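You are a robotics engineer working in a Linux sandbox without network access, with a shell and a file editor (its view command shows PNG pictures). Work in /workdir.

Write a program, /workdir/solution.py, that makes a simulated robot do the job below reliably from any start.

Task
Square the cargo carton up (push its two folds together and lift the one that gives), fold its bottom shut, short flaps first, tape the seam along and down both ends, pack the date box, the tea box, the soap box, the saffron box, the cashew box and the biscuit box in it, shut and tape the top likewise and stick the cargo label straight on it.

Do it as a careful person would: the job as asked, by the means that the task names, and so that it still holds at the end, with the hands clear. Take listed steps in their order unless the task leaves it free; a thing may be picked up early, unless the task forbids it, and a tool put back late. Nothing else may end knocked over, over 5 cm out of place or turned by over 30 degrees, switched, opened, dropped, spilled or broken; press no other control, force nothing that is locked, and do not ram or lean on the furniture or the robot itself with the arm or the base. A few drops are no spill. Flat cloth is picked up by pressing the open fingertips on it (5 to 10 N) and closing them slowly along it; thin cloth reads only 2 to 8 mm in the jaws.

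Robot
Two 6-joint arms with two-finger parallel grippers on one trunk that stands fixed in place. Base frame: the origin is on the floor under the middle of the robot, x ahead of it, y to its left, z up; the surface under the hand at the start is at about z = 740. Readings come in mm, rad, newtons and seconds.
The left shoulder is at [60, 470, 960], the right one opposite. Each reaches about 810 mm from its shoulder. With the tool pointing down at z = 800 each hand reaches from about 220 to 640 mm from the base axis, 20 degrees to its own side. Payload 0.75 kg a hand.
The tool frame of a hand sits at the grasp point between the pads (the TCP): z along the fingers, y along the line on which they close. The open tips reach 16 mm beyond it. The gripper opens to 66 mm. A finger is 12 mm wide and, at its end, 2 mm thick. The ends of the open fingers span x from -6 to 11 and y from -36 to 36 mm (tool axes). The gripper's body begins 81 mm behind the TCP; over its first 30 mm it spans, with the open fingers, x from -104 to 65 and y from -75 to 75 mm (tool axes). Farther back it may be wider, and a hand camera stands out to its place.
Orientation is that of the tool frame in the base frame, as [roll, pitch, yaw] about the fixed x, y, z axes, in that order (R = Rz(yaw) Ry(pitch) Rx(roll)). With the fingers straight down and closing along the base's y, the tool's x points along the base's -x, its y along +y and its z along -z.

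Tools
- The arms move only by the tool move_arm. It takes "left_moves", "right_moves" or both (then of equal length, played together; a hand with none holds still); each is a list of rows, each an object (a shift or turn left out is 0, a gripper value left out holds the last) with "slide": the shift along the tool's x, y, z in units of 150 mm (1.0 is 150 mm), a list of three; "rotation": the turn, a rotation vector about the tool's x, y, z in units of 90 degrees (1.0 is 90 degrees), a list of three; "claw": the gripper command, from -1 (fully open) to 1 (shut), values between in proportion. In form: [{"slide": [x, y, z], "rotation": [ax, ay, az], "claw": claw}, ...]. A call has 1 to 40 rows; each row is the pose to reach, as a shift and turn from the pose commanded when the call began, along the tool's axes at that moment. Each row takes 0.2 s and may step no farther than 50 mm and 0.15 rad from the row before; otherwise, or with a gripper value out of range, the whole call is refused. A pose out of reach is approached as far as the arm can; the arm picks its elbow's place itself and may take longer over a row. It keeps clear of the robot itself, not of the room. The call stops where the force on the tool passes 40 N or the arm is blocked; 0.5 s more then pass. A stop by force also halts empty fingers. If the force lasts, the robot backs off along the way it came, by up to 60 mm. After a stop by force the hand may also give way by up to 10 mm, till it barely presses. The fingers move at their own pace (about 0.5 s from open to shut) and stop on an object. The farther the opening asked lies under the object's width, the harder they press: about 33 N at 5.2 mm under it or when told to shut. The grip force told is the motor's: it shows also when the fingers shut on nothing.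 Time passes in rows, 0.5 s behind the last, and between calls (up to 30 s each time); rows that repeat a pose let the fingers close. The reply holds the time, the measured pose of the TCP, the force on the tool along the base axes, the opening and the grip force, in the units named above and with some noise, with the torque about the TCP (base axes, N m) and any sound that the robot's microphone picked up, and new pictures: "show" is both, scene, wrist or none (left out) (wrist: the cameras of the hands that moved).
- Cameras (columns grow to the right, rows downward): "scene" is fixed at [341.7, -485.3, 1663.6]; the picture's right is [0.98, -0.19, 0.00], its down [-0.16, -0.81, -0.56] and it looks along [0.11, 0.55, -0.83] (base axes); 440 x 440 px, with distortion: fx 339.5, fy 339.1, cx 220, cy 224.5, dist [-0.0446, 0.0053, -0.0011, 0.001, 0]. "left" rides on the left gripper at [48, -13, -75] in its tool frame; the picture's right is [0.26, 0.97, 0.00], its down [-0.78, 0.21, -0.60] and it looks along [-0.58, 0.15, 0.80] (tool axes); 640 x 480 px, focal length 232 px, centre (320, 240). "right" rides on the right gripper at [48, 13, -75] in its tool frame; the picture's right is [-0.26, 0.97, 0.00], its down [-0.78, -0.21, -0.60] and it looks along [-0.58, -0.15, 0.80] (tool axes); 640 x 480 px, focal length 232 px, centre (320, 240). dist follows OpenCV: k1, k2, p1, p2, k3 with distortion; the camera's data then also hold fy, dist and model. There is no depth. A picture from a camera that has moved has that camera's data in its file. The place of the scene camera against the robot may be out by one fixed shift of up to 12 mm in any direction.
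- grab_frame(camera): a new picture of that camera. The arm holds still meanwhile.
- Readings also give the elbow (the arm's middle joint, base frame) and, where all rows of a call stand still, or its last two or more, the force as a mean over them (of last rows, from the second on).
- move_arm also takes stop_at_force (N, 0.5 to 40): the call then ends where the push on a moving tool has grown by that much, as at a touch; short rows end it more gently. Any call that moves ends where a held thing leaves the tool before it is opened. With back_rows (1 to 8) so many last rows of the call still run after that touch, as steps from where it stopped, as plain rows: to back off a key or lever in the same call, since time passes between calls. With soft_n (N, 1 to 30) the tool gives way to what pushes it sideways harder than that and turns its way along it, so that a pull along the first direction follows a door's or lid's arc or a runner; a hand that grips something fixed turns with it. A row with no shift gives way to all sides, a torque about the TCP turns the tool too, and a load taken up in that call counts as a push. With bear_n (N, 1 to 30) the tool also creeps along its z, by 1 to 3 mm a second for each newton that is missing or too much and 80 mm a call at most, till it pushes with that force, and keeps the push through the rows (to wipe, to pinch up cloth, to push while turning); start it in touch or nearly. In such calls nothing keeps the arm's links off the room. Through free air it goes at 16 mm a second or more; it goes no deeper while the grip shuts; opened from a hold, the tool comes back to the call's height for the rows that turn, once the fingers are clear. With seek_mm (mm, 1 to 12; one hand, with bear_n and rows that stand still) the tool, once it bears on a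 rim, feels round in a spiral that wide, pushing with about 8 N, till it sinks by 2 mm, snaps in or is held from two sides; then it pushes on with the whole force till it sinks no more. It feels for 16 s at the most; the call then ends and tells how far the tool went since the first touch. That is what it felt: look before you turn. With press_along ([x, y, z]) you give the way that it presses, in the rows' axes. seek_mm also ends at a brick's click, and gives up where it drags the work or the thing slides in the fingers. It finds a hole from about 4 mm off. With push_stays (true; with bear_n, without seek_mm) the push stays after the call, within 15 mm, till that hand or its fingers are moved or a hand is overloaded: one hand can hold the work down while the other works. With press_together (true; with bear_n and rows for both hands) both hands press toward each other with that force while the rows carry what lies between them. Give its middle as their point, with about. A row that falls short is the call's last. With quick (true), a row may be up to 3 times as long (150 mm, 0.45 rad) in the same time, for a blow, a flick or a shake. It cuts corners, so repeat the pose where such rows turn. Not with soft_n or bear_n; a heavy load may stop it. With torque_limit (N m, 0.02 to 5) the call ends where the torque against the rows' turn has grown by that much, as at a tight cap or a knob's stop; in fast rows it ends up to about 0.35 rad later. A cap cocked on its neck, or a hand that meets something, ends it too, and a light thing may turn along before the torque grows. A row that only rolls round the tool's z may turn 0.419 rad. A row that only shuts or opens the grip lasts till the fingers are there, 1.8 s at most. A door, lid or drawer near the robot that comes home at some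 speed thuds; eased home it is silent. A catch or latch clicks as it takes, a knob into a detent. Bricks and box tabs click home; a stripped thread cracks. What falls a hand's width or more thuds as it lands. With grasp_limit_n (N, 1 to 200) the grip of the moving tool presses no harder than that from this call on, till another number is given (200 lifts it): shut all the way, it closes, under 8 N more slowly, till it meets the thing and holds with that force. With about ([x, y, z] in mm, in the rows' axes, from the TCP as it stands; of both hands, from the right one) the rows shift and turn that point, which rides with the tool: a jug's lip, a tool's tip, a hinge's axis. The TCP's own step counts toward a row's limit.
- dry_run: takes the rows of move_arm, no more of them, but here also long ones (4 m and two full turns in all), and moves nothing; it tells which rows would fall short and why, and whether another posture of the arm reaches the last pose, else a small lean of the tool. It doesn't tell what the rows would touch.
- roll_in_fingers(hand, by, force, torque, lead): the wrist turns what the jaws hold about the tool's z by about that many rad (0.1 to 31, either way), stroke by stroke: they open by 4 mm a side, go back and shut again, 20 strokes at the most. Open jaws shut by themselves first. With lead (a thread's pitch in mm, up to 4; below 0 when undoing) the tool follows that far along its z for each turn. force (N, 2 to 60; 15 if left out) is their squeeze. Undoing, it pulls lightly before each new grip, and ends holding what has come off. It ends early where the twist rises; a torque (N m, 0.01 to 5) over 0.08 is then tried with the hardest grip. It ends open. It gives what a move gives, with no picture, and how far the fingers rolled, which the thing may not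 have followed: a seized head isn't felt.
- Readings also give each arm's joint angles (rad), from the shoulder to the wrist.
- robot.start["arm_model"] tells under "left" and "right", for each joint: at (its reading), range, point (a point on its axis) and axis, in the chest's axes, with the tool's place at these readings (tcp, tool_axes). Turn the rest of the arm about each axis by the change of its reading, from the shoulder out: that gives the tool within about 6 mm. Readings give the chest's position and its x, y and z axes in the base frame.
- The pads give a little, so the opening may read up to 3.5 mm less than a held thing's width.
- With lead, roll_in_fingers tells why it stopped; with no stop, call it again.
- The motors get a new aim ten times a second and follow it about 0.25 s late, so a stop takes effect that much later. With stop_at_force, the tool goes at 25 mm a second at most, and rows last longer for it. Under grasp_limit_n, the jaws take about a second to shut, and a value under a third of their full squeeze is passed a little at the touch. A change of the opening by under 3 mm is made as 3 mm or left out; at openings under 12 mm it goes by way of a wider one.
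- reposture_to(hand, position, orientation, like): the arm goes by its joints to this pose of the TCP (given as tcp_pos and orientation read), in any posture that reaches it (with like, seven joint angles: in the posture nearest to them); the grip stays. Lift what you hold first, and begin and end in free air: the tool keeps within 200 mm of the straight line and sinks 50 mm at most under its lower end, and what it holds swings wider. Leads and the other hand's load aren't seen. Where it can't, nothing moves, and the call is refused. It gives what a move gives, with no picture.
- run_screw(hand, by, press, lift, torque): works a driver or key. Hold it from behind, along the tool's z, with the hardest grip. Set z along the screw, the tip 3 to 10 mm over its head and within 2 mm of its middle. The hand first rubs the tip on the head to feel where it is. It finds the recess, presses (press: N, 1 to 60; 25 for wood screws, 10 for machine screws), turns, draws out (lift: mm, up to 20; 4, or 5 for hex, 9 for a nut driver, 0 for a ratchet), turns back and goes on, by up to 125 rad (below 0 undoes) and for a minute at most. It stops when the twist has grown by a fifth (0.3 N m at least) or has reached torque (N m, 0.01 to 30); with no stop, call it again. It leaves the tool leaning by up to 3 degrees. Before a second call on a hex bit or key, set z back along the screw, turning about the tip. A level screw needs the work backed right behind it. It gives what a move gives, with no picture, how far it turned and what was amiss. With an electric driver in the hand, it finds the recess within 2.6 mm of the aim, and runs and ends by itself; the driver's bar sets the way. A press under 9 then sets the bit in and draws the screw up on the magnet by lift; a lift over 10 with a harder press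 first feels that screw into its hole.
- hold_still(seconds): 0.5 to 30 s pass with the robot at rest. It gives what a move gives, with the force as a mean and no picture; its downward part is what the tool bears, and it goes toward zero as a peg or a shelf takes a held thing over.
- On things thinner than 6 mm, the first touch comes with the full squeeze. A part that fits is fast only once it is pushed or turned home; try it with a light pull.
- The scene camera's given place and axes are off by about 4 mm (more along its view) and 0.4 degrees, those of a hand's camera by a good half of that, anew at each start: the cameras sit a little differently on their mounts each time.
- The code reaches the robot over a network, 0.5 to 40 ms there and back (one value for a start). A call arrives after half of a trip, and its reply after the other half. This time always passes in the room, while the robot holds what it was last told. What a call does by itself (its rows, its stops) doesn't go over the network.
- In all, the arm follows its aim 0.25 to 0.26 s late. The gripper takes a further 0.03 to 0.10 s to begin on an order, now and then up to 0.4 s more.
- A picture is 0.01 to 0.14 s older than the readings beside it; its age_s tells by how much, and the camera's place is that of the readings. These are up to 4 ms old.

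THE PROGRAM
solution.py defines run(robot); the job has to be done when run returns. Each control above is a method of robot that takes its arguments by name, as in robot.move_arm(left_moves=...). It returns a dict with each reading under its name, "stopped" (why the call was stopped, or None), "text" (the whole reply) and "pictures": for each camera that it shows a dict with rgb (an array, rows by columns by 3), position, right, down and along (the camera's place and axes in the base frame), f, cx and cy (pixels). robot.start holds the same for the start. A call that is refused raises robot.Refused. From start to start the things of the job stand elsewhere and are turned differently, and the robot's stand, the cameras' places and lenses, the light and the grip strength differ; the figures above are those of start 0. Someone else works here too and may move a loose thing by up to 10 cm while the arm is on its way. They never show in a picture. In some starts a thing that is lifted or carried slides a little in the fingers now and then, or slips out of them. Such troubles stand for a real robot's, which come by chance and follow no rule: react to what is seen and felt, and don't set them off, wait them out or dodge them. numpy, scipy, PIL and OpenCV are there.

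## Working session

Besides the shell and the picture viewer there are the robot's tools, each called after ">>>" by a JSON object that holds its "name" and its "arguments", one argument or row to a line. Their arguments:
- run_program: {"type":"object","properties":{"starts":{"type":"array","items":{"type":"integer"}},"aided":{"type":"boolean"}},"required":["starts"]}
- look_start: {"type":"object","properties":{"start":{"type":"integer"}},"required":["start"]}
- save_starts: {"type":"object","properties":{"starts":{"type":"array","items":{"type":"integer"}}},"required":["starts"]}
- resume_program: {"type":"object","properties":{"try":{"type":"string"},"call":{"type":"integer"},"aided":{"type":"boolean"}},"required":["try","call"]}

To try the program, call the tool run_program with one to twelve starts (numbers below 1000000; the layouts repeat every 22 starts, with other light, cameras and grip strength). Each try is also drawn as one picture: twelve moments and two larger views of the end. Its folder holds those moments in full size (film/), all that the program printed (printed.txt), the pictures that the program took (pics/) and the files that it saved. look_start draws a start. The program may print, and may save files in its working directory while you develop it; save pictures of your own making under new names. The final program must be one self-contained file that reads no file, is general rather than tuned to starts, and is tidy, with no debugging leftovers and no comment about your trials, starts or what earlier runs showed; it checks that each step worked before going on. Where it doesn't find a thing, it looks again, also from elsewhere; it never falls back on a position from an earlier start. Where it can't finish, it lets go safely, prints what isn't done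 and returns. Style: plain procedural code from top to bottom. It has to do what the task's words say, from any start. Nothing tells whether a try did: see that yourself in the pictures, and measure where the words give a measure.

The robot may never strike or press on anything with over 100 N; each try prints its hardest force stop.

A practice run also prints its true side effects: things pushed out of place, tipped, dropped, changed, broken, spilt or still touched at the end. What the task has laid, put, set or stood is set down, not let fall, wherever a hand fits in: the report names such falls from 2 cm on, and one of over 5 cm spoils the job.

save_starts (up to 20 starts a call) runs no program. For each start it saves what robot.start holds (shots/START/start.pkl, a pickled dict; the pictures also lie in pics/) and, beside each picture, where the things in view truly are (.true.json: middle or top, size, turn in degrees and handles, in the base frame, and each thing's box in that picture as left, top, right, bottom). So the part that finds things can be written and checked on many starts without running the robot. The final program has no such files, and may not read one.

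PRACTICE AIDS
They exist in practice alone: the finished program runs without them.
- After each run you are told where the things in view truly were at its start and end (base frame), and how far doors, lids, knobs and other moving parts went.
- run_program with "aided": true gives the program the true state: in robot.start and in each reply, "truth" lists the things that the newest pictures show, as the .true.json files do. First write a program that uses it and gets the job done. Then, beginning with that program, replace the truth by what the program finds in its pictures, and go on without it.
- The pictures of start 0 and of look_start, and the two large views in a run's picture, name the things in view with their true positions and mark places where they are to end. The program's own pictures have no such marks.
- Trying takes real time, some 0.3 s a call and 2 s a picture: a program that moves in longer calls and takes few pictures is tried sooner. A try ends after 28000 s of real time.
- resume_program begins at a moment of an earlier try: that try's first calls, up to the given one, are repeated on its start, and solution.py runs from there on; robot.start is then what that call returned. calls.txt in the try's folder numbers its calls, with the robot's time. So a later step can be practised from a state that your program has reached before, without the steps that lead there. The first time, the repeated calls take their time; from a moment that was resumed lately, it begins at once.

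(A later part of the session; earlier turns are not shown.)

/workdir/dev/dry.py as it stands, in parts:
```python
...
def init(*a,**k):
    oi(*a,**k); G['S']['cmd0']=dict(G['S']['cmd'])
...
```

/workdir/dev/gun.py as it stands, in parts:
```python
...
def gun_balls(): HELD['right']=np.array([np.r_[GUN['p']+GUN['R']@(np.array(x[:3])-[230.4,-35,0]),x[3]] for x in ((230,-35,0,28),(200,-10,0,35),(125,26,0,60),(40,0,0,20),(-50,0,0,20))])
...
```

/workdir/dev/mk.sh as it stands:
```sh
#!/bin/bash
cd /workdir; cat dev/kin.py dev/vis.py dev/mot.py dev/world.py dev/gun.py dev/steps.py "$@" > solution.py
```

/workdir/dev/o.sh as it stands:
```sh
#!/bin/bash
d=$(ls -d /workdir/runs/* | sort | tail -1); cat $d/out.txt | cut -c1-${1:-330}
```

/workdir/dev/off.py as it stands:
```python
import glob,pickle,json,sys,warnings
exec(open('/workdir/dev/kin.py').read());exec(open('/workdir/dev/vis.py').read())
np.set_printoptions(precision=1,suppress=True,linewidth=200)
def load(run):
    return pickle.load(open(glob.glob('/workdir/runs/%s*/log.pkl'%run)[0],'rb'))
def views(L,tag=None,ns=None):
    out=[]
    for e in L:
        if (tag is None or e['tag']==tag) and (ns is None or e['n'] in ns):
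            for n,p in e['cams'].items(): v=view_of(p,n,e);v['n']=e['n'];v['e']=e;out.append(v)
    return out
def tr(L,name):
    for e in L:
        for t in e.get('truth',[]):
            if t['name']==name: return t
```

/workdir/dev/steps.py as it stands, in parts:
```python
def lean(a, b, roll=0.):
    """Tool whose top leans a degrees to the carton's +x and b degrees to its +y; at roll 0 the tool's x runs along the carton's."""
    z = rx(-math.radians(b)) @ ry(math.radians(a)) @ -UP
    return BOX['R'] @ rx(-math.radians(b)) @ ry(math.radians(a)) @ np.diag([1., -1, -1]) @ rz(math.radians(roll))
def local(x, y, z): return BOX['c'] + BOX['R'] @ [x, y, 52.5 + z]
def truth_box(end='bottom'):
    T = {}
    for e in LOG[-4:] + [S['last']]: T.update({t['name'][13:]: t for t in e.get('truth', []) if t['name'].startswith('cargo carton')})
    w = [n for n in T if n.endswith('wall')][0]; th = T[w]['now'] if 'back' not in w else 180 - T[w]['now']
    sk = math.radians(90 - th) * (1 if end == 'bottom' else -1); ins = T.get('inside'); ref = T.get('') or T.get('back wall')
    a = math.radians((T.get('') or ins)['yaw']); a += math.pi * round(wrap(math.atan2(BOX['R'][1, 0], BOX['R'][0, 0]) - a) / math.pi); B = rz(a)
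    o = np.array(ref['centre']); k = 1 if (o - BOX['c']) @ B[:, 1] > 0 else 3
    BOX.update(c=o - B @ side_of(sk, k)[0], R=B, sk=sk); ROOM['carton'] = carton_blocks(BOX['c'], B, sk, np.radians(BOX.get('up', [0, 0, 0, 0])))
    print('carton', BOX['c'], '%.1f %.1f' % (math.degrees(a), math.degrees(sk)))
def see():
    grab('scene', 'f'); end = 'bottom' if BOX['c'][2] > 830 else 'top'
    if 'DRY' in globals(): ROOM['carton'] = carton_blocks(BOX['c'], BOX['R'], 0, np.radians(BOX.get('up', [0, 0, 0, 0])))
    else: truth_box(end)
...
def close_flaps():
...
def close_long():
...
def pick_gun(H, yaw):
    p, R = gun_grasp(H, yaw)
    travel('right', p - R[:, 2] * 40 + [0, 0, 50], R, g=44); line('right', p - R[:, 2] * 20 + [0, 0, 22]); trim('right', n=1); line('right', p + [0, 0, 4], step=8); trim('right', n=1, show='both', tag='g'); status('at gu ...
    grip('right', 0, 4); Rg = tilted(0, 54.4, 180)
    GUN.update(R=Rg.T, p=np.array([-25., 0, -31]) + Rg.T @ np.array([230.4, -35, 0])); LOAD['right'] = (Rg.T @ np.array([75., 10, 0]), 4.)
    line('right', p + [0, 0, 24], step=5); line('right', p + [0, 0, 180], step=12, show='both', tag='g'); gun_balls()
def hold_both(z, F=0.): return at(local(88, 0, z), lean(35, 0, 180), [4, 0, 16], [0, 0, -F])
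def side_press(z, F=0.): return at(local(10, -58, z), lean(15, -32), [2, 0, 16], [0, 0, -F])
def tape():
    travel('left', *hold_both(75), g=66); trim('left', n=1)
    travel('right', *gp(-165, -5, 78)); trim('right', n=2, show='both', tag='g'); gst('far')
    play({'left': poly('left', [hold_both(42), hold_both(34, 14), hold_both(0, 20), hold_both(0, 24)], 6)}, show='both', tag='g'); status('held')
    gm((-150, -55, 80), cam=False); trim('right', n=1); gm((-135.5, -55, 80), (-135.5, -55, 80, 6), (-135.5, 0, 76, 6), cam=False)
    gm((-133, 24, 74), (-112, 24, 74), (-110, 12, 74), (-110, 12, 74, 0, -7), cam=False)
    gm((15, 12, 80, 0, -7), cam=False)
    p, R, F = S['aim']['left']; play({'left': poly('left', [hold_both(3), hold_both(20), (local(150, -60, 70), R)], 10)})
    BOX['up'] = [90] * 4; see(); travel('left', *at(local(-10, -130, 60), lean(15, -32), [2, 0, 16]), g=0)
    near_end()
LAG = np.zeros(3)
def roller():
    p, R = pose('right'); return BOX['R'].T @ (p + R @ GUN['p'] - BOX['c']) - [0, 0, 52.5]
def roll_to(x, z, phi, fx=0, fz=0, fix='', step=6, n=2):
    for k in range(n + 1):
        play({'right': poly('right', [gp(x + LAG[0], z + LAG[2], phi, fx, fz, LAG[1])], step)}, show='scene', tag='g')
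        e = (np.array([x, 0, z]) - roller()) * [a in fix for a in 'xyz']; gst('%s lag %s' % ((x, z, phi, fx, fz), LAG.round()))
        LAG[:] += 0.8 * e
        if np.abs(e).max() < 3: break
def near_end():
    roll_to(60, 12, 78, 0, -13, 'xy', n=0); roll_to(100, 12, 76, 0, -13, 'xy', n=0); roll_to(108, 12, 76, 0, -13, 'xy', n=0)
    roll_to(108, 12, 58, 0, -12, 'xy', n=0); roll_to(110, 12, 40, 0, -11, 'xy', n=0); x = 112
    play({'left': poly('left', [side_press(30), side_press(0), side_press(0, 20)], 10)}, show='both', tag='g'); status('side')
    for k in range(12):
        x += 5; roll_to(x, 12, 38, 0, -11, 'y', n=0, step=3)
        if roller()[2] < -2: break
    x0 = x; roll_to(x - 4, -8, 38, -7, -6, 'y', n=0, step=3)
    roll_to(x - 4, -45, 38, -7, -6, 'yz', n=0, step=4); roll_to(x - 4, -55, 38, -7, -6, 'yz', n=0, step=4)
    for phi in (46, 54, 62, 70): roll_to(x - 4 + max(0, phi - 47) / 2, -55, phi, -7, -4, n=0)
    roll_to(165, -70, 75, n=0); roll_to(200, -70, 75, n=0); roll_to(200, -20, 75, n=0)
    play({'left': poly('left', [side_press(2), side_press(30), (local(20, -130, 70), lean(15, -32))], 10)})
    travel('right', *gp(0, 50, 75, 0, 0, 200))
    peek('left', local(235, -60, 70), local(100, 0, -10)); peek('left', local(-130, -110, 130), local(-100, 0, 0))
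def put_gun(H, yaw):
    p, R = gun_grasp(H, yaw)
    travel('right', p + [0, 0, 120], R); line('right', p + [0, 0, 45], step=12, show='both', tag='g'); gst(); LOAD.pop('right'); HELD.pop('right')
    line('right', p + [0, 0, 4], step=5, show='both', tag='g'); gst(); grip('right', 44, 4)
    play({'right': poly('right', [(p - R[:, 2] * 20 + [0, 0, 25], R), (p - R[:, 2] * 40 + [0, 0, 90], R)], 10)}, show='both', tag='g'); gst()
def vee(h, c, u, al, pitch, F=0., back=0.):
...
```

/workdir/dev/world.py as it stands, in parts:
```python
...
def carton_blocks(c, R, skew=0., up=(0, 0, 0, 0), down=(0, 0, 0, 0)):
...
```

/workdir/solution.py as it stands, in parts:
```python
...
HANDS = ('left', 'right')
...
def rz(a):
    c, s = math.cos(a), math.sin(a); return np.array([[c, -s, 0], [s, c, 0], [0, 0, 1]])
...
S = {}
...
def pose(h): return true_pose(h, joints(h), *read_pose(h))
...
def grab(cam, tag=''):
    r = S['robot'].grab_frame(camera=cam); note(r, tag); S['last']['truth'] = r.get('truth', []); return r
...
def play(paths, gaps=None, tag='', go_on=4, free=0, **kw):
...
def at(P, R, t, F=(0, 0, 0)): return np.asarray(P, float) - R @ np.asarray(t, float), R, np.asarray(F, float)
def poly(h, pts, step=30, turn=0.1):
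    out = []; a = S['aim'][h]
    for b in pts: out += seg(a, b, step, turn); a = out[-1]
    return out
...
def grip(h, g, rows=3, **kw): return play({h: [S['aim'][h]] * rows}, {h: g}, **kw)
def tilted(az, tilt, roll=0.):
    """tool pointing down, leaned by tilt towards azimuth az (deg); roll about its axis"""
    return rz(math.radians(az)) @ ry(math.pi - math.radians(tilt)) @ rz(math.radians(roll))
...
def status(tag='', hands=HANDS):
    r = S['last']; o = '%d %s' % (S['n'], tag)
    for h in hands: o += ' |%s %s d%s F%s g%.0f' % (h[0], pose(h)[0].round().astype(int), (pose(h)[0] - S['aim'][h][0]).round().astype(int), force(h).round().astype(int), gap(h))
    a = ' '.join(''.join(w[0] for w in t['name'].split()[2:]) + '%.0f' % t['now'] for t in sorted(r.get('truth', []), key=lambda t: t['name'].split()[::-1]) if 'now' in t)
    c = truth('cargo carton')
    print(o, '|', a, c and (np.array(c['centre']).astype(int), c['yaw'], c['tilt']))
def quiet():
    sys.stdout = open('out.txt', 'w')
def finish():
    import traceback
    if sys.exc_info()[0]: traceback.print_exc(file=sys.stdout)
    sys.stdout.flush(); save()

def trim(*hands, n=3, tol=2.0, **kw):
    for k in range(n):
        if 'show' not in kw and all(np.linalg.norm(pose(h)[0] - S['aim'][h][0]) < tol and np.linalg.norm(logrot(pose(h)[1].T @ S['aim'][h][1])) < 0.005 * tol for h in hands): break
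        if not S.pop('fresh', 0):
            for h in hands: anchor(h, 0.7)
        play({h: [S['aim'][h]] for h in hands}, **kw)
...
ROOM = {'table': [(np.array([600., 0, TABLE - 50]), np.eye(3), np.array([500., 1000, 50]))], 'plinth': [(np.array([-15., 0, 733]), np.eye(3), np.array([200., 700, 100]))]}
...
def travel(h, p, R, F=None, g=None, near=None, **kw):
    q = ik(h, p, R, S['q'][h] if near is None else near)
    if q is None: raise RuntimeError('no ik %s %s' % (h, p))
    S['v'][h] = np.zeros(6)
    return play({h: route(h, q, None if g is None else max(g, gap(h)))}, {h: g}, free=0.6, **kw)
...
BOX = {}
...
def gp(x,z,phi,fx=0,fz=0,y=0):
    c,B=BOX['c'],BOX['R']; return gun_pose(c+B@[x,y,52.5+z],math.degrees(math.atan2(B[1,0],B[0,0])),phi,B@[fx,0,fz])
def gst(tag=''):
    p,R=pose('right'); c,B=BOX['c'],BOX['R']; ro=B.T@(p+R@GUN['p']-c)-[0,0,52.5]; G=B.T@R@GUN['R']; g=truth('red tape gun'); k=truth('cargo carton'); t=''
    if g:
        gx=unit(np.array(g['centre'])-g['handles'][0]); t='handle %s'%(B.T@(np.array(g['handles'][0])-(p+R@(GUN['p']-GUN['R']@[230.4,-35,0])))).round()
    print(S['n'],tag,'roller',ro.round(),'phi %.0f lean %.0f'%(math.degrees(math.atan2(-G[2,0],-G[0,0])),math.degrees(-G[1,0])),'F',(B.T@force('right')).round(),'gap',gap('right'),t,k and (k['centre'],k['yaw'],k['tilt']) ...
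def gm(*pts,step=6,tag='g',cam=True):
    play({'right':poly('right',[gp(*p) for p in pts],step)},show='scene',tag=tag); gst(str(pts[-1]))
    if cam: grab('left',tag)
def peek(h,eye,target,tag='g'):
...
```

View /workdir/v.png

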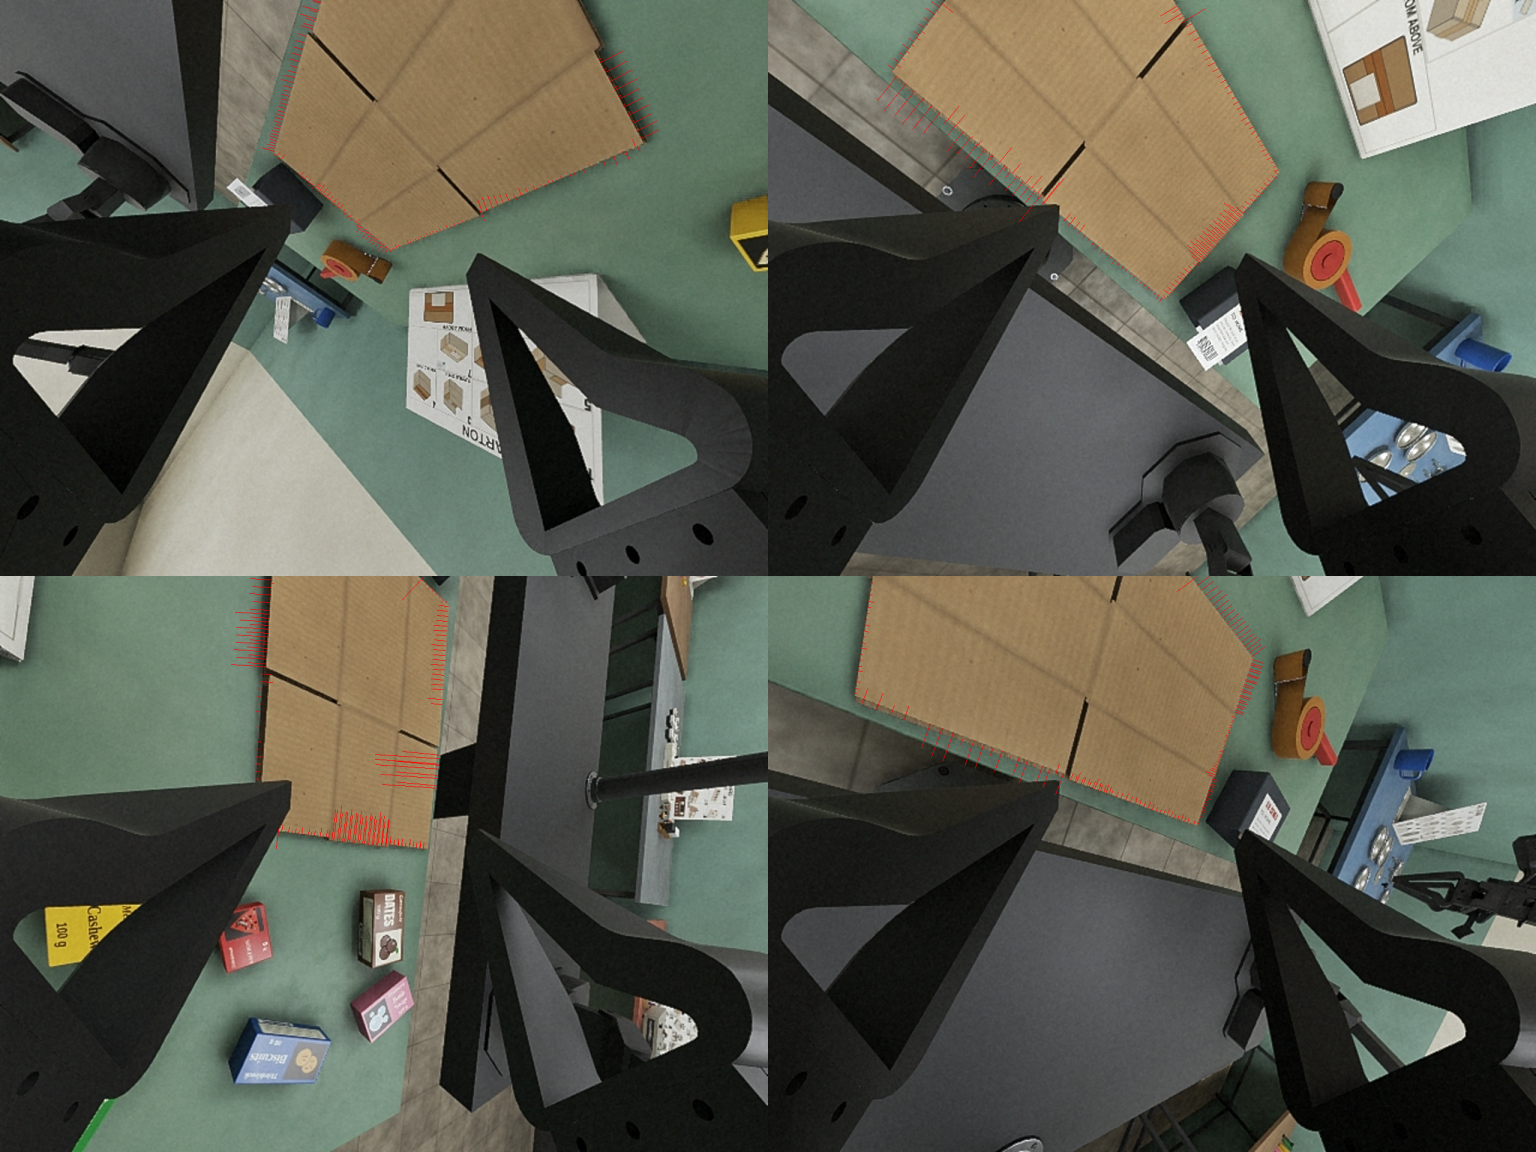

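```bash
cd /workdir/dev
python3 - <<'E'
s=open('steps.py').read()
s=s.replace("o = np.array(ref['centre']); k = 1","o = np.array(ref['centre']) - [7, -4, 0]; k = 1")
i=s.index('def tape():'); j=s.index('def put_gun')
s=s[:i]+'''def roller():
    p, R = pose('right'); return BOX['R'].T @ (p + R @ GUN['p'] - BOX['c']) - [0, 0, 52.5]
def tape():
    travel('left', *hold_both(75), g=66); trim('left', n=1); status()
    travel('right', *gp(-165, 25, 78)); gst('far')
    play({'left': poly('left', [hold_both(42), hold_both(34, 14), hold_both(0, 20), hold_both(0, 24)], 6)}, show='both', tag='g'); status('held')
    play({'right': poly('right', [gp(-160, -50, 80), gp(-150, -52, 80)], 8)}, free=0.6); gst()
    gm((-135.5, -52, 80), (-135.5, -52, 80, 8), cam=False); x = roller()[0]
    gm((x, -52, 80, 8), (x, -5, 78, 8), cam=False)
    gm((x, 2, 78, 8), (x, 12, 78, 4), (x + 3, 22, 78, 0), (x + 26, 22, 78), step=4, cam=False)
    gm((x + 27, 14, 78), (x + 27, 14, 78, 0, -9), cam=False); z = roller()[2]; assert z > 7
    gm((x + 35, z, 78, 3, -9), (15, z, 80, 3, -9), cam=False)
    p, R, F = S['aim']['left']; play({'left': poly('left', [hold_both(3), hold_both(20), (local(150, -60, 70), R)], 10)})
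    BOX['up'] = [90] * 4; see(); travel('left', *at(local(-10, -130, 60), lean(15, -32), [2, 0, 16]), g=0); status()
    gm((102, z, 76, 3, -9), cam=False); gm((104, z - 2, 38, 2, -8), cam=False); z = roller()[2]
    play({'left': poly('left', [side_press(30), side_press(0), side_press(0, 20)], 10)}, show='both', tag='g'); status('side')
    gm((114, z + 2, 38, 4, -7), step=3, cam=False)
    gm((118, 14, 38, 4, 0), (140, 12, 39, 3, 0), step=4, cam=False)
    gm((141, -6, 39, 2, 0), step=4, cam=False); assert roller()[2] < -3
    gm((135.5, -8, 38, 0, 0), (135.5, -8, 38, -9, 0), step=3, cam=False); x = roller()[0]; assert x > 120
    gm((x, -30, 38, -9, -1), step=4, cam=False); gm((x, -52, 38, -9, -1), step=4, cam=False)
    for p in ((x + 2, -52, 48, -5), (x + 14, -60, 54, -2), (x + 20, -68, 58, -2), (x + 22, -74, 62, -2), (x + 24, -76, 70, -2), (x + 40, -74, 70)): gm(*[p], cam=False)
    gm((175, -20, 75), cam=False)
    play({'left': poly('left', [side_press(2), side_press(30), (local(20, -130, 70), lean(15, -32))], 10)})
    travel('right', *gp(-100, 120, 75, 0, 0, 250)); gst('away')
    peek('left', local(235, -60, 70), local(100, 0, -10)); travel('left', [350, 400, 1050], tilted(0, 0)); grab('scene', 'g')
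'''+s[j:]
open('steps.py','w').write(s)
E
cat > e43.py <<'E'
def run(robot):
    init(robot,('071',234)); quiet()
    try:
        BOX.update(c=np.array([401,-37,792.]),R=rz(math.radians(149)),sk=0.,up=[0]*4); see()
        ROOM['feeder']=[(np.array([313,-286,778.]),rz(math.radians(-11)),np.array([90,60,38.]))]
        ROOM['gun']=[(np.array([518,-387,769.]),rz(math.radians(88)),np.array([154,63,29.]))]
        for h in HANDS: grip(h,66,1,grasp_limit_n=200)
        sk=BOX['sk']; close_flaps(); BOX['sk']=sk
        close_long(); BOX['up']=[90,53,90,53]; see(); ROOM.pop('gun')
        pick_gun([526,-479,769.],math.radians(88)); tape(); put_gun([526,-479,769.],math.radians(88))
    finally: finish()
E
./mk.sh dev/e43.py; sed -e 's/assert [^;]*$/pass/' -i ../solution.py; python3 dry.py 18 -v 2>&1 | grep -v '|l' | awk '/dry/ {if ($0 ~ /far (58|59|60)|body -|body [0-9] |q4 [0-9] |q4 1[0-9] |arms (-|[0-9] )/) print; next} !/roller/ {print}' | cut -c1-150;  ./mk.sh dev/e43.py
```

```text
  dry 238 l 28 [ 64  10 101  -9  38 -42] q4 0 far 429 arms 251 body 53 plinth
  dry 245 l 8 [ 63  22 105 -49  18  25] q4 18 far 428 arms 97 body 9 carton
  dry 245 r 8 [34 49 55 36 76  4] q4 73 far 563 arms 97 body 7 carton
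  dry 246 l 10 [ 64  28 107 -78  16 107] q4 16 far 412 arms 116 body -16 carton
  dry 246 r 10 [31 58 47 41 81 44] q4 77 far 576 arms 116 body -2 carton
  dry 247 l 12 [ 67  12 110 -46  24  75] q4 17 far 407 arms 139 body -8 carton
  dry 252 l 19 [ 57  20 118 -75  17 -76] q4 17 far 363 arms 171 body -1 carton
  dry 253 l 7 [ 65  26 110 -66  41 -96] q4 17 far 395 arms 172 body -5 carton
  dry 255 r 21 [ 47  -4 122  26  31  54] q4 31 far 574 arms 142 body 5 carton
  dry 260 l 13 [  72   36  100  -67   62 -107] q4 62 far 432 arms 88 body 3 carton
  dry 261 l 8 [ 65  25 110 -65  39 -95] q4 39 far 428 arms 90 body 2 carton
  dry 262 r 10 [ 50  21 112  34  20  46] q4 20 far 385 arms 106 body -13 carton
  dry 271 l 9 [43 36 83 45 42 -5] q4 42 far 494 arms 56 body -16 carton
  dry 273 l 20 [38 28 81 41 52 -3] q4 42 far 497 arms 56 body -16 carton
DRY jump left [ 49.  11. 121.   6.   3.  30.] [ 49.  11. 121.  49.   0. -70.]
DRY jump left [ 49.  11. 121.  49.   0. -70.] [ 49.  11. 121.   6.  -3.  30.]
  dry 312 l 14 [ 55   8 133   0 -19  38] q4 0 far 484 arms 319 body 71 plinth
DRY jump left [ 47.   4. 128.   1.  -3.  35.] [ 47.   4. 128.  31.   0.  25.]
DRY jump left [ 47.   4. 128.  31.   0.  25.] [ 47.   4. 128.   1.   3.  35.]
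  dry 314 l 18 [ 12 -12 105   6  86  15] q4 0 far 414 arms 364 body 81 plinth
```

>>> {"name": "resume_program", "arguments": {
  "try": "071_start18",
  "call": 234,
  "aided": true
}}

```text
start 18: the program crashed; ended at 756 s after 68 calls; force stops 1, the hardest at 46 N; side effects: parcel front top is still touched; parcel gun is still touched; picture: runs/073_start18/film.png
truly, at the start (base frame, mm): cargo carton middle [383.0, 102.0, 742.0], turned -86.0 degrees; date box middle [331.0, 334.0, 758.0], turned 96.0 degrees; cargo carton inside top [339.0, 99.0, 828.0], turned -86.0 degrees; tea box middle [611.0, 442.0, 760.0], turned 66.0 degrees; soap box middle [308.0, 450.0, 755.0], turned -153.0 degrees; saffron box middle [509.0, 342.0, 751.0], turned -74.0 degrees; cashew box middle [619.0, 307.0, 759.0], turned 99.0 degrees; biscuit box middle [452.0, 475.0, 757.0], turned -20.0 degrees; cargo label middle [292.0, -286.0, 815.0], turned -101.0 degrees; cargo carton back bottom flap middle [300.0, -74.0, 752.0], turned to 0.0 degrees (shut 90.0, open 0.0); cargo carton back wall middle [394.0, -68.0, 752.0], turned to 178.0 degrees (shut 90.0, open 0.0); cargo carton front bottom flap middle [289.0, 96.0, 742.0], turned to 0.0 degrees (shut 90.0, open 0.0); cargo carton left bottom flap middle [291.0, 131.0, 749.0], turned to 0.0 degrees (shut 90.0, open 0.0); cargo carton left wall middle [381.0, 137.0, 749.0], turned to 2.0 degrees (shut 90.0, open 0.0); cargo carton back top flap middle [488.0, -62.0, 752.0], turned to 0.0 degrees (shut 90.0, open 0.0); cargo carton front top flap middle [477.0, 108.0, 742.0], turned to 0.0 degrees (shut 90.0, open 0.0)
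truly, at the end (base frame, mm): cargo carton middle [451.0, 36.0, 792.0], turned -29.0 degrees; cashew box middle [426.0, -100.0, 796.0], turned 151.0 degrees; cargo label middle [290.0, -285.0, 815.0], turned -99.0 degrees; cargo carton front top flap middle [430.0, -1.0, 843.0], turned to 90.3 degrees (shut 90.0, open 0.0); red tape gun middle [222.0, 53.0, 963.0], turned -37.0 degrees; cargo carton left top flap middle [340.0, -1.0, 839.0], turned to 90.0 degrees (shut 90.0, open 0.0); cargo carton right top flap middle [478.0, -78.0, 839.0], turned to 90.0 degrees (shut 90.0, open 0.0); cargo carton back top flap middle [384.0, -86.0, 869.0], turned to 53.4 degrees (shut 90.0, open 0.0); cargo carton left wall middle [302.0, 19.0, 792.0], turned to 89.6 degrees (shut 90.0, open 0.0); label feeder middle [315.0, -289.0, 777.0], turned -99.0 degrees; leaflet middle [780.0, -71.0, 873.0], turned -89.0 degrees
truly, parts that move: cargo carton back bottom flap turns from 90 (shut) to 0 (open) degrees: 0 at the start, 0 to 90.3 on the way, 90 at the end; cargo carton back wall turns from 90 (shut) to 0 (open) degrees: 178 at the start, 90.4 to 178 on the way, 90.4 at the end; cargo carton front bottom flap turns from 90 (shut) to 0 (open) degrees: 0 at the start, 0 to 90.2 on the way, 90 at the end; cargo carton left bottom flap turns from 90 (shut) to 0 (open) degrees: 0 at the start, 0 to 90 on the way, 89.7 at the end; cargo carton left wall turns from 90 (shut) to 0 (open) degrees: 2 at the start, 2 to 89.6 on the way, 89.6 at the end; cargo carton back top flap turns from 90 (shut) to 0 (open) degrees: 0 at the start, -0.3 to 90.3 on the way, 53.4 at the end; cargo carton front top flap turns from 90 (shut) to 0 (open) degrees: 0 at the start, -1.4 to 90.3 on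 the way, 90.3 at the end; cargo carton left top flap turns from 90 (shut) to 0 (open) degrees: -0 at the start, -0 to 106.8 on the way, 90 at the end
Traceback (most recent call last):
  File "solution.py", line 698, in run
    pick_gun([526,-479,769.],math.radians(88)); tape(); put_gun([526,-479,769.],math.radians(88))
                                                ~~~~^^
  File "solution.py", line 615, in tape
    gm((135.5, -8, 38, 0, 0), (135.5, -8, 38, -9, 0), step=3, cam=False); x = roller()[0]; assert x > 120
                                                                                                  ^^^^^^^
AssertionError
```

```bash
cd /workdir; dev/o.sh 400 | sed -E "s/array//; s/np.float64//g; s/\(([0-9.-]{4})[0-9]*\)/\1/g; s/[a-z]bf[0-9]+ ?//g; s/handle [^]]*\]//" | cut -c1-210
```

```text
carton [401.1 -37.  792. ] -211.0 -2.2
241  |l [290  32 921] d[ 1  0 -1] F[1 0 0] g36 |r [ 507 -106  918] d[-1  1 -2] F[3 2 1] g36 | btf1 ftf-1 ltf-0 rtf-0 lw88 rw88 (([450,  35, 792]), -31.0, 90)
243 14 |l [319  19 920] d[5 1 0] F[-5  4  0] g37 |r [480 -93 917] d[-3  0 -1] F[10  0 -1] g36 | btf1 ftf-1 ltf14 rtf23 lw88 rw88 (([450,  35, 792]), -32.0, 90)
244 28 |l [330  12 915] d[ 5  1 -1] F[-4  2  2] g36 |r [468 -85 910] d[-4  1 -4] F[9 0 2] g36 | btf1 ftf-1 ltf29 rtf40 bw92 lw88 rw88 (([450,  35, 792]), -32.0, 90)
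245 60 |l [347  11 887] d[ 6  3 -1] F[ 1 -1  6] g22 |r [461 -69 880] d[-9  3 -8] F[-5 -5  3] g22 | btf1 ftf-1 ltf62 rtf74 bw92 lw88 rw88 (([450,  35, 792]), -32.0, 90)
246 f !! stopped in row 10 (left hand): the force on the tool passed its limit at 46 N (the readings are from after the stop); the commanded pose is now the measured one []
246 100 |l [354  -5 890] d[0 0 0] F[0 0 1] g0 |r [474 -77 842] d[0 0 0] F[1 1 2] g0 | btf-0 ftf-1 ltf64 rtf104 bw92 lw88 rw88 (([450,  35, 792]), -32.0, 90)
carton [399.8 -35.2 792. ] -212.0 -2.2
251 over |l [321 115 925] d[0 0 0] F[-2  2  0] g44 |r [474 -77 844] d[0 0 2] F[0 1 1] g0 | btf-0 ftf-1 ltf39 rtf102 bw92 rw88 (([450,  36, 792]), -32.0, 90)
252 down |l [365  95 844] d[ 2  1 -1] F[ 2 -2  7] g44 |r [474 -76 844] d[0 1 2] F[-1  1  2] g0 | btf-0 ftf-1 ltf107 rtf102 bw92 lw88 rw88 (([450,  36, 792]), -32.0, 90)
253 24 |l [360  91 846] d[ 0  1 -3] F[1 2 9] g16 |r [474 -76 844] d[0 1 2] F[2 1 1] g0 | btf-0 ftf8 ltf106 rtf102 lw88 rw88 (([450,  36, 792]), -32.0, 90)
254 48 |l [355  84 850] d[0 2 2] F[-5  8 18] g8 |r [474 -76 845] d[0 1 2] F[2 2 1] g0 | btf-0 ftf38 ltf91 rtf101 lw88 rw88 (([451,  37, 792]), -32.0, 90)
carton [399.5 -36.5 792. ] -213.0 -2.2
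258 at |l [355  82 850] d[1 0 2] F[-2  7 15] g9 |r [ 303 -139  906] d[-1  3  3] F[1 1 2] g66 | btf-0 ftf38 ltf90 rtf84 bw92 lw88 (([451,  34, 792]), -33.0, 90)
260 36 |l [358  80 851] d[ 1 -2  2] F[2 7 9] g9 |r [335 -97 892] d[3 3 5] F[-4 -6  6] g66 | btf37 ftf38 ltf92 rtf87 bw90 lw90 (([454,  37, 792]), -30.0, 90)
261 60 |l [358  85 846] d[-3 -2 -4] F[ 4 -2  3] g13 |r [340 -85 872] d[1 3 4] F[-2 -2  7] g66 | btf60 ftf20 ltf104 rtf88 bw90 lw90 (([450,  37, 792]), -29.0, 90)
262 90 |l [360  87 851] d[-1 -2  0] F[ 0 -2  2] g16 |r [340 -85 842] d[-2  0  1] F[ 0 -4 20] g66 | btf90 ftf20 ltf95 rtf90 bw90 lw90 (([450,  37, 792]), -29.0, 90)
263 out |l [356  92 859] d[2 0 0] F[ 2 -4 -2] g34 |r [340 -85 842] d[-2  0  1] F[-1 -3 21] g66 | btf90 ftf20 ltf90 rtf90 bw90 lw90 (([450,  37, 792]), -29.0, 90)
264 out |l [328  97 885] d[ 1 -1  0] F[ 1 -4 -2] g34 |r [340 -85 842] d[-2  0  1] F[ 0 -4 21] g66 | btf90 ftf20 ltf90 rtf90 bw90 lw90 rw90 (([450,  37, 792]), -29.0, 90)
265 out |l [292 104 920] d[ 0 -1  0] F[ 2 -4 -2] g34 |r [340 -85 842] d[-2  0  1] F[-1 -3 21] g66 | btf90 ftf20 ltf90 rtf90 bw90 lw90 rw90 (([450,  37, 792]), -29.0, 90)
carton [401.5 -35.2 792. ] 151.0 -0.4
271 54 |l [398  19 891] d[-3 -1 -2] F[2 2 7] g0 |r [342 -85 842] d[-2  1  1] F[-3 -6 18] g66 | btf90 ftf57 ltf90 rtf90 bw90 lw90 (([450,  37, 792]), -29.0, 90)
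272 90 |l [392  11 857] d[-3  0 -1] F[-1  2 18] g0 |r [343 -86 842] d[-2  0  1] F[ 1  2 17] g66 | btf90 ftf90 ltf90 bw90 lw90 (([450,  37, 792]), -29.0, 90)
274 free |l [417  50 928] d[ 0  0 -1] F[ 1 -1 -3] g0 |r [ 324 -119  911] d[-1  2  2] F[ 2  2 -1] g66 | btf52 ftf52 ltf88 rtf88 bw90 lw90 (([450,  37, 792]), -29.0, 90)
carton [401.5 -35.2 792. ] -209.0 -0.4
280 at gun |l [418  49 932] d[1 0 3] F[ 2 -1 -1] g0 |r [ 524 -441  769] d[-3  3 -2] F[-4  1  1] g44 | btf52 ftf52 ltf88 rtf88 bw90 lw90 (([450,  37, 792]), -29.0, 90)
284  |l [312  12 931] d[-1 -1  0] F[ 0 -2  1] g66 |r [ 527 -443  949] d[0 1 2] F[ 0  0 -6] g22 | btf52 ftf52 ltf88 rtf88 bw90 lw90 (([450,  37, 792]), -29.0, 90)
285 far roller [-159.   -3.   26.] phi 78 lean 1 F [-0. -2. -5.] gap 21.7  ([450.0, 37.0, 792.0], -29.0, 90) ltf88 ftf52 btf52 rtf88
286 held |l [312  17 856] d[-2  4  1] F[-5  8 29] g66 |r [ 538 -111 1066] d[-2  4  3] F[ 2  2 -4] g22 | btf90 ftf90 ltf90 bw90 lw90 (([451,  36, 792]), -29.0, 90)
287  roller [-151.    2.  -53.] phi 80 lean -0 F [-3. -5. -4.] gap 21.7  ([451.0, 36.0, 792.0], -29.0, 90) ltf90 ftf90 btf90
288 (-135.5, -52, 80, 8) roller [-134.    1.  -51.] phi 79 lean -0 F [-8. -5. -4.] gap 22.0  ([451.0, 36.0, 792.0], -29.0, 90) ltf90 ftf90 btf90 rtf90
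289 ((-134.04312757320238), -5, 78, 8) roller [-126.   -4.    1.] phi 77 lean 1 F [-3.  1. -3.] gap 22.0  ([451.0, 36.0, 792.0], -29.0, 90) ltf90 ftf90 btf90 rtf90
290 g !! None ['heard: rip']
290 ((-108.04312757320238), 22, 78) roller [-110.    0.   22.] phi 78 lean 0 F [-2. -7. -3.] gap 21.7  ([451.0, 36.0, 792.0], -29.0, 90) ltf90 ftf90 btf90
291 ((-107.04312757320238), 14, 78, 0, -9) roller [-108.    5.    9.] phi 78 lean -1 F [ 0. -0.  4.] gap 21.7  ([451.0, 36.0, 792.0], -29.0, 90) ltf90 ftf90 btf90
292 g !! None ['heard: snap']
292 (15, 9.44, 80, 3, -9) roller [19.  2.  9.] phi 80 lean -0 F [-2. -3.  6.] gap 21.7  ([451.0, 36.0, 792.0], -29.0, 90) ltf90 ftf90 btf90
carton [402.5 -36.2 792. ] -209.0 -0.4
295  |l [477  82 918] d[0 1 0] F[-4  2 -2] g0 |r [ 381  -30 1048] d[-7  1  0] F[3 1 3] g22 | btf90 ftf86 ltf90 bw90 lw90 (([451,  36, 792]), -29.0, 90)
296 (102, 9.44, 76, 3, -9) roller [103.   3.   9.] phi 75 lean 0 F [-2.  3.  3.] gap 21.7  ([451.0, 36.0, 792.0], -29.0, 90) ftf86 ltf90 btf90
297 (104, 7.44, 38, 2, -8) roller [108.   2.   6.] phi 37 lean 1 F [-3.  2.  1.] gap 21.7  ([451.0, 36.0, 792.0], -29.0, 90) ftf85 ltf90 btf90
298 side |l [423  26 857] d[-1 -1 -1] F[ 2 -3 17] g0 |r [190  74 994] d[-8 -1 -3] F[ 1 -4  0] g22 | btf90 ftf90 ltf90 bw90 lw90 (([451,  36, 792]), -29.0, 90)
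299 g !! None ['heard: rip']
299 (114, 8.16, 38, 4, -7) roller [129.   7.  -4.] phi 38 lean 1 F [-4.  4. -4.] gap 21.7  ([451.0, 36.0, 792.0], -29.0, 90) ftf90 ltf90 rtf90 btf54
300 (140, 12, 39, 3, 0) roller [150.   1.  12.] phi 39 lean 1 F [-4.  5. -5.] gap 21.7  ([451.0, 36.0, 792.0], -29.0, 90) ftf90 ltf90 rtf90 btf53
301 (141, -6, 39, 2, 0) roller [149.   2.  -5.] phi 39 lean 1 F [ 1. -1. -3.] gap 21.7  ([451.0, 36.0, 792.0], -29.0, 90) ftf90 ltf90 rtf90 btf53
302 (135.5, -8, 38, -9, 0) roller [119.   6.  -8.] phi 38 lean -2 F [ 5. -0. -3.] gap 22.0  ([451.0, 36.0, 792.0], -29.0, 90) ftf90 ltf90 rtf90 btf53
Traceback (most recent call last):
  File "solution.py", line 698, in run
    pick_gun([526,-479,769.],math.radians(88)); tape(); put_gun([526,-479,769.],math.radians(88))
                                                ~~~~^^
  File "solution.py", line 615, in tape
    gm((135.5, -8, 38, 0, 0), (135.5, -8, 38, -9, 0), step=3, cam=False); x = roller()[0]; assert x > 120
                                                                                                  ^^^^^^^
AssertionError
```

View /workdir/runs/073_start18/film.png

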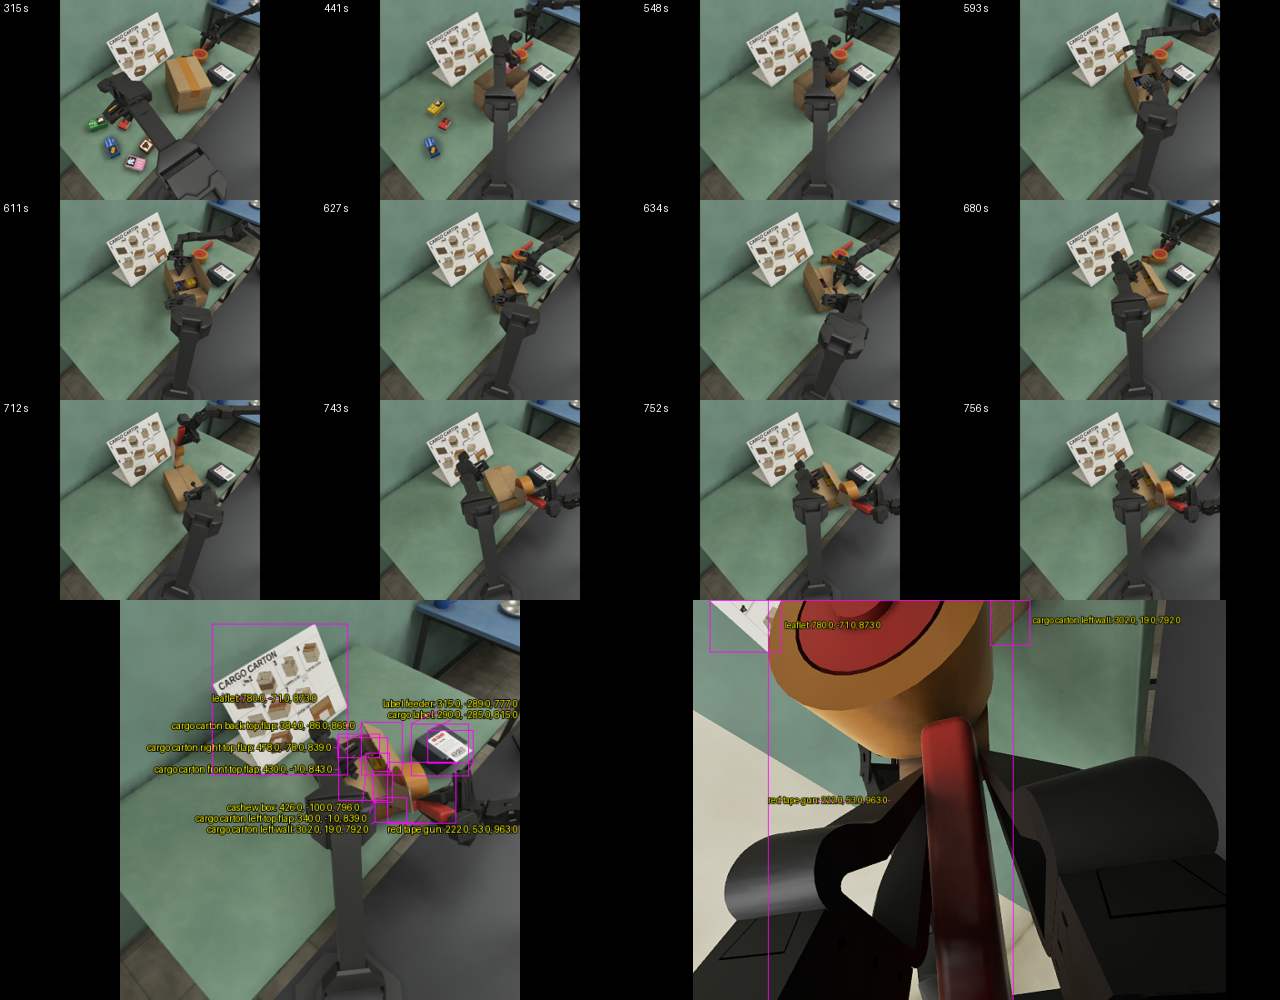

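```bash
cd /workdir/dev; cat > e44.py <<'E'
def run(robot):
    init(robot,('073',286)); quiet()
    try:
        BOX.update(c=np.array([402,-35.7,792.]),R=rz(math.radians(151)),sk=0.,up=[90]*4); gun_balls(); ROOM['carton'] = carton_blocks(BOX['c'], BOX['R'], 0, np.radians([90]*4))
        ROOM['feeder']=[(np.array([313,-286,778.]),rz(math.radians(-11)),np.array([90,60,38.]))]
        gm((-115,25,78),cam=False); gm((-115,10,78),(-115,9.5,78,0,-6),cam=False)
        for k in range(8): gm((-100+15*k,9.5,78,3,-7-1.5*k),cam=False)
        gm((5,9.5,78,0,0),(5,40,78),cam=False)
        travel('right', *gp(-100, 120, 75, 0, 0, 250)); grab('scene','g'); grab('left','g')
    finally: finish()
E
./mk.sh dev/e44.py
```

```text
(no output)
```

>>> {"name": "resume_program", "arguments": {
  "try": "073_start18",
  "call": 286,
  "aided": true
}}

```text
start 18: the program ran to its end; ended at 724 s after 14 calls; force stops 1, the hardest at 46 N; side effects: parcel back top is still touched; parcel front top is still touched; parcel gun is still touched; picture: runs/074_start18/film.png
truly, at the start (base frame, mm): cargo carton middle [383.0, 102.0, 742.0], turned -86.0 degrees; date box middle [331.0, 334.0, 758.0], turned 96.0 degrees; cargo carton inside top [339.0, 99.0, 828.0], turned -86.0 degrees; tea box middle [611.0, 442.0, 760.0], turned 66.0 degrees; soap box middle [308.0, 450.0, 755.0], turned -153.0 degrees; saffron box middle [509.0, 342.0, 751.0], turned -74.0 degrees; cashew box middle [619.0, 307.0, 759.0], turned 99.0 degrees; biscuit box middle [452.0, 475.0, 757.0], turned -20.0 degrees; cargo label middle [292.0, -286.0, 815.0], turned -101.0 degrees; cargo carton back bottom flap middle [300.0, -74.0, 752.0], turned to 0.0 degrees (shut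 90.0, open 0.0); cargo carton back wall middle [394.0, -68.0, 752.0], turned to 178.0 degrees (shut 90.0, open 0.0); cargo carton front bottom flap middle [289.0, 96.0, 742.0], turned to 0.0 degrees (shut 90.0, open 0.0); cargo carton left bottom flap middle [291.0, 131.0, 749.0], turned to 0.0 degrees (shut 90.0, open 0.0); cargo carton left wall middle [381.0, 137.0, 749.0], turned to 2.0 degrees (shut 90.0, open 0.0); cargo carton back top flap middle [488.0, -62.0, 752.0], turned to 0.0 degrees (shut 90.0, open 0.0); cargo carton front top flap middle [477.0, 108.0, 742.0], turned to 0.0 degrees (shut 90.0, open 0.0)
truly, at the end (base frame, mm): cargo carton middle [451.0, 36.0, 792.0], turned -29.0 degrees; soap box middle [438.0, -97.0, 762.0], turned 156.0 degrees; cargo label middle [290.0, -285.0, 815.0], turned -99.0 degrees; cargo carton left top flap middle [340.0, -2.0, 839.0], turned to 90.0 degrees (shut 90.0, open 0.0); cargo carton left wall middle [302.0, 19.0, 792.0], turned to 89.6 degrees (shut 90.0, open 0.0); red tape gun middle [382.0, -317.0, 1120.0], turned -55.0 degrees; cargo carton front top flap middle [430.0, -2.0, 843.0], turned to 90.3 degrees (shut 90.0, open 0.0); cargo carton back top flap middle [388.0, -78.0, 843.0], turned to 90.3 degrees (shut 90.0, open 0.0); cargo carton back wall middle [367.0, -116.0, 792.0], turned to 90.4 degrees (shut 90.0, open 0.0); cargo carton right top flap middle [478.0, -78.0, 839.0], turned to 90.0 degrees (shut 90.0, open 0.0); label feeder middle [315.0, -289.0, 777.0], turned -99.0 degrees
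truly, parts that move: cargo carton back bottom flap turns from 90 (shut) to 0 (open) degrees: 0 at the start, 0 to 90.1 on the way, 90 at the end; cargo carton back wall turns from 90 (shut) to 0 (open) degrees: 178 at the start, 90.4 to 178 on the way, 90.4 at the end; cargo carton front bottom flap turns from 90 (shut) to 0 (open) degrees: 0 at the start, 0 to 90 on the way, 90 at the end; cargo carton left bottom flap turns from 90 (shut) to 0 (open) degrees: 0 at the start, 0 to 0 on the way, 0 at the end; cargo carton left wall turns from 90 (shut) to 0 (open) degrees: 2 at the start, 2 to 89.6 on the way, 89.6 at the end; cargo carton back top flap turns from 90 (shut) to 0 (open) degrees: 0 at the start, -0.3 to 90.3 on the way, 90.3 at the end; cargo carton front top flap turns from 90 (shut) to 0 (open) degrees: 0 at the start, -1.4 to 90.3 on the way, 90.3 at the end; cargo carton right top flap turns from 90 (shut) to 0 (open) degrees: -0 at the start, -0 to 103.5 on the way, 90 at the end
```

```bash
cd /workdir; cat > dev/o2.sh <<'E'
#!/bin/bash
/workdir/dev/o.sh 500 | sed -E "s/array//; s/np.float64//g; s/\((-?[0-9]+\.[0-9])[0-9]*\)/\1/g; s/[a-z]bf[0-9]+ ?//g; s/handle [^]]*\]//; s/\.0,/,/g; s/  +/ /g" | cut -c1-${1:-200}
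E
chmod +x dev/o2.sh; dev/o2.sh; python3 dev/up.py - 2 all:g 402,-36,845 330 300,301,302,303
```

```text
287 (-115, 25, 78) roller [-117. 2. 25.] phi 78 lean 0 F [-3. -6. -3.] gap 21.7 ([451, 36, 792.0], -29, 90) ltf90 ftf90 btf90 rtf90
288 (-115, 9.5, 78, 0, -6) roller [-117. 3. 8.] phi 78 lean -0 F [-1. -1. 6.] gap 21.7 ([451, 36, 792.0], -29, 90) ltf90 ftf90 btf90 rtf90
289 (-100, 9.5, 78, 3, -7.0) roller [-94. 3. 8.] phi 78 lean -0 F [-2. -4. 4.] gap 21.7 ([451, 36, 792.0], -29, 90) ltf90 ftf90 btf90 rtf90
290 (-85, 9.5, 78, 3, -8.5) roller [-81. 3. 8.] phi 78 lean -0 F [-2. -4. 4.] gap 21.7 ([451, 36, 792.0], -29, 90) ltf90 ftf90 btf90 rtf90
291 (-70, 9.5, 78, 3, -10.0) roller [-65. 4. 8.] phi 78 lean -0 F [-3. -4. 5.] gap 21.7 ([451, 36, 792.0], -29, 90) ltf90 ftf90 btf90 rtf90
292 (-55, 9.5, 78, 3, -11.5) roller [-51. 4. 8.] phi 78 lean -0 F [-3. -3. 6.] gap 21.7 ([451, 36, 792.0], -29, 90) ltf90 ftf90 btf90 rtf90
293 (-40, 9.5, 78, 3, -13.0) roller [-38. 5. 8.] phi 78 lean -1 F [-2. -2. 7.] gap 21.7 ([451, 36, 792.0], -29, 90) ltf90 ftf90 btf90 rtf90
294 (-25, 9.5, 78, 3, -14.5) roller [-24. 6. 8.] phi 78 lean -1 F [-1. -2. 9.] gap 21.7 ([451, 36, 792.0], -29, 90) ltf90 ftf90 btf90 rtf90
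295 (-10, 9.5, 78, 3, -16.0) roller [-10. 6. 7.] phi 77 lean -1 F [-2. -3. 10.] gap 21.7 ([451, 36, 792.0], -29, 90) ltf90 ftf90 btf90 rtf90
296 (5, 9.5, 78, 3, -17.5) roller [4. 7. 7.] phi 77 lean -1 F [-3. -2. 12.] gap 21.7 ([451, 36, 792.0], -29, 90) ltf90 ftf90 btf90 rtf90
297 (5, 40, 78) roller [ 5. 1. 41.] phi 78 lean 0 F [ 1. 0. -7.] gap 21.7 ([451, 36, 792.0], -29, 90) ltf90 ftf90 btf90 rtf90
/workdir/runs/074_start18 1 (960, 384)
```

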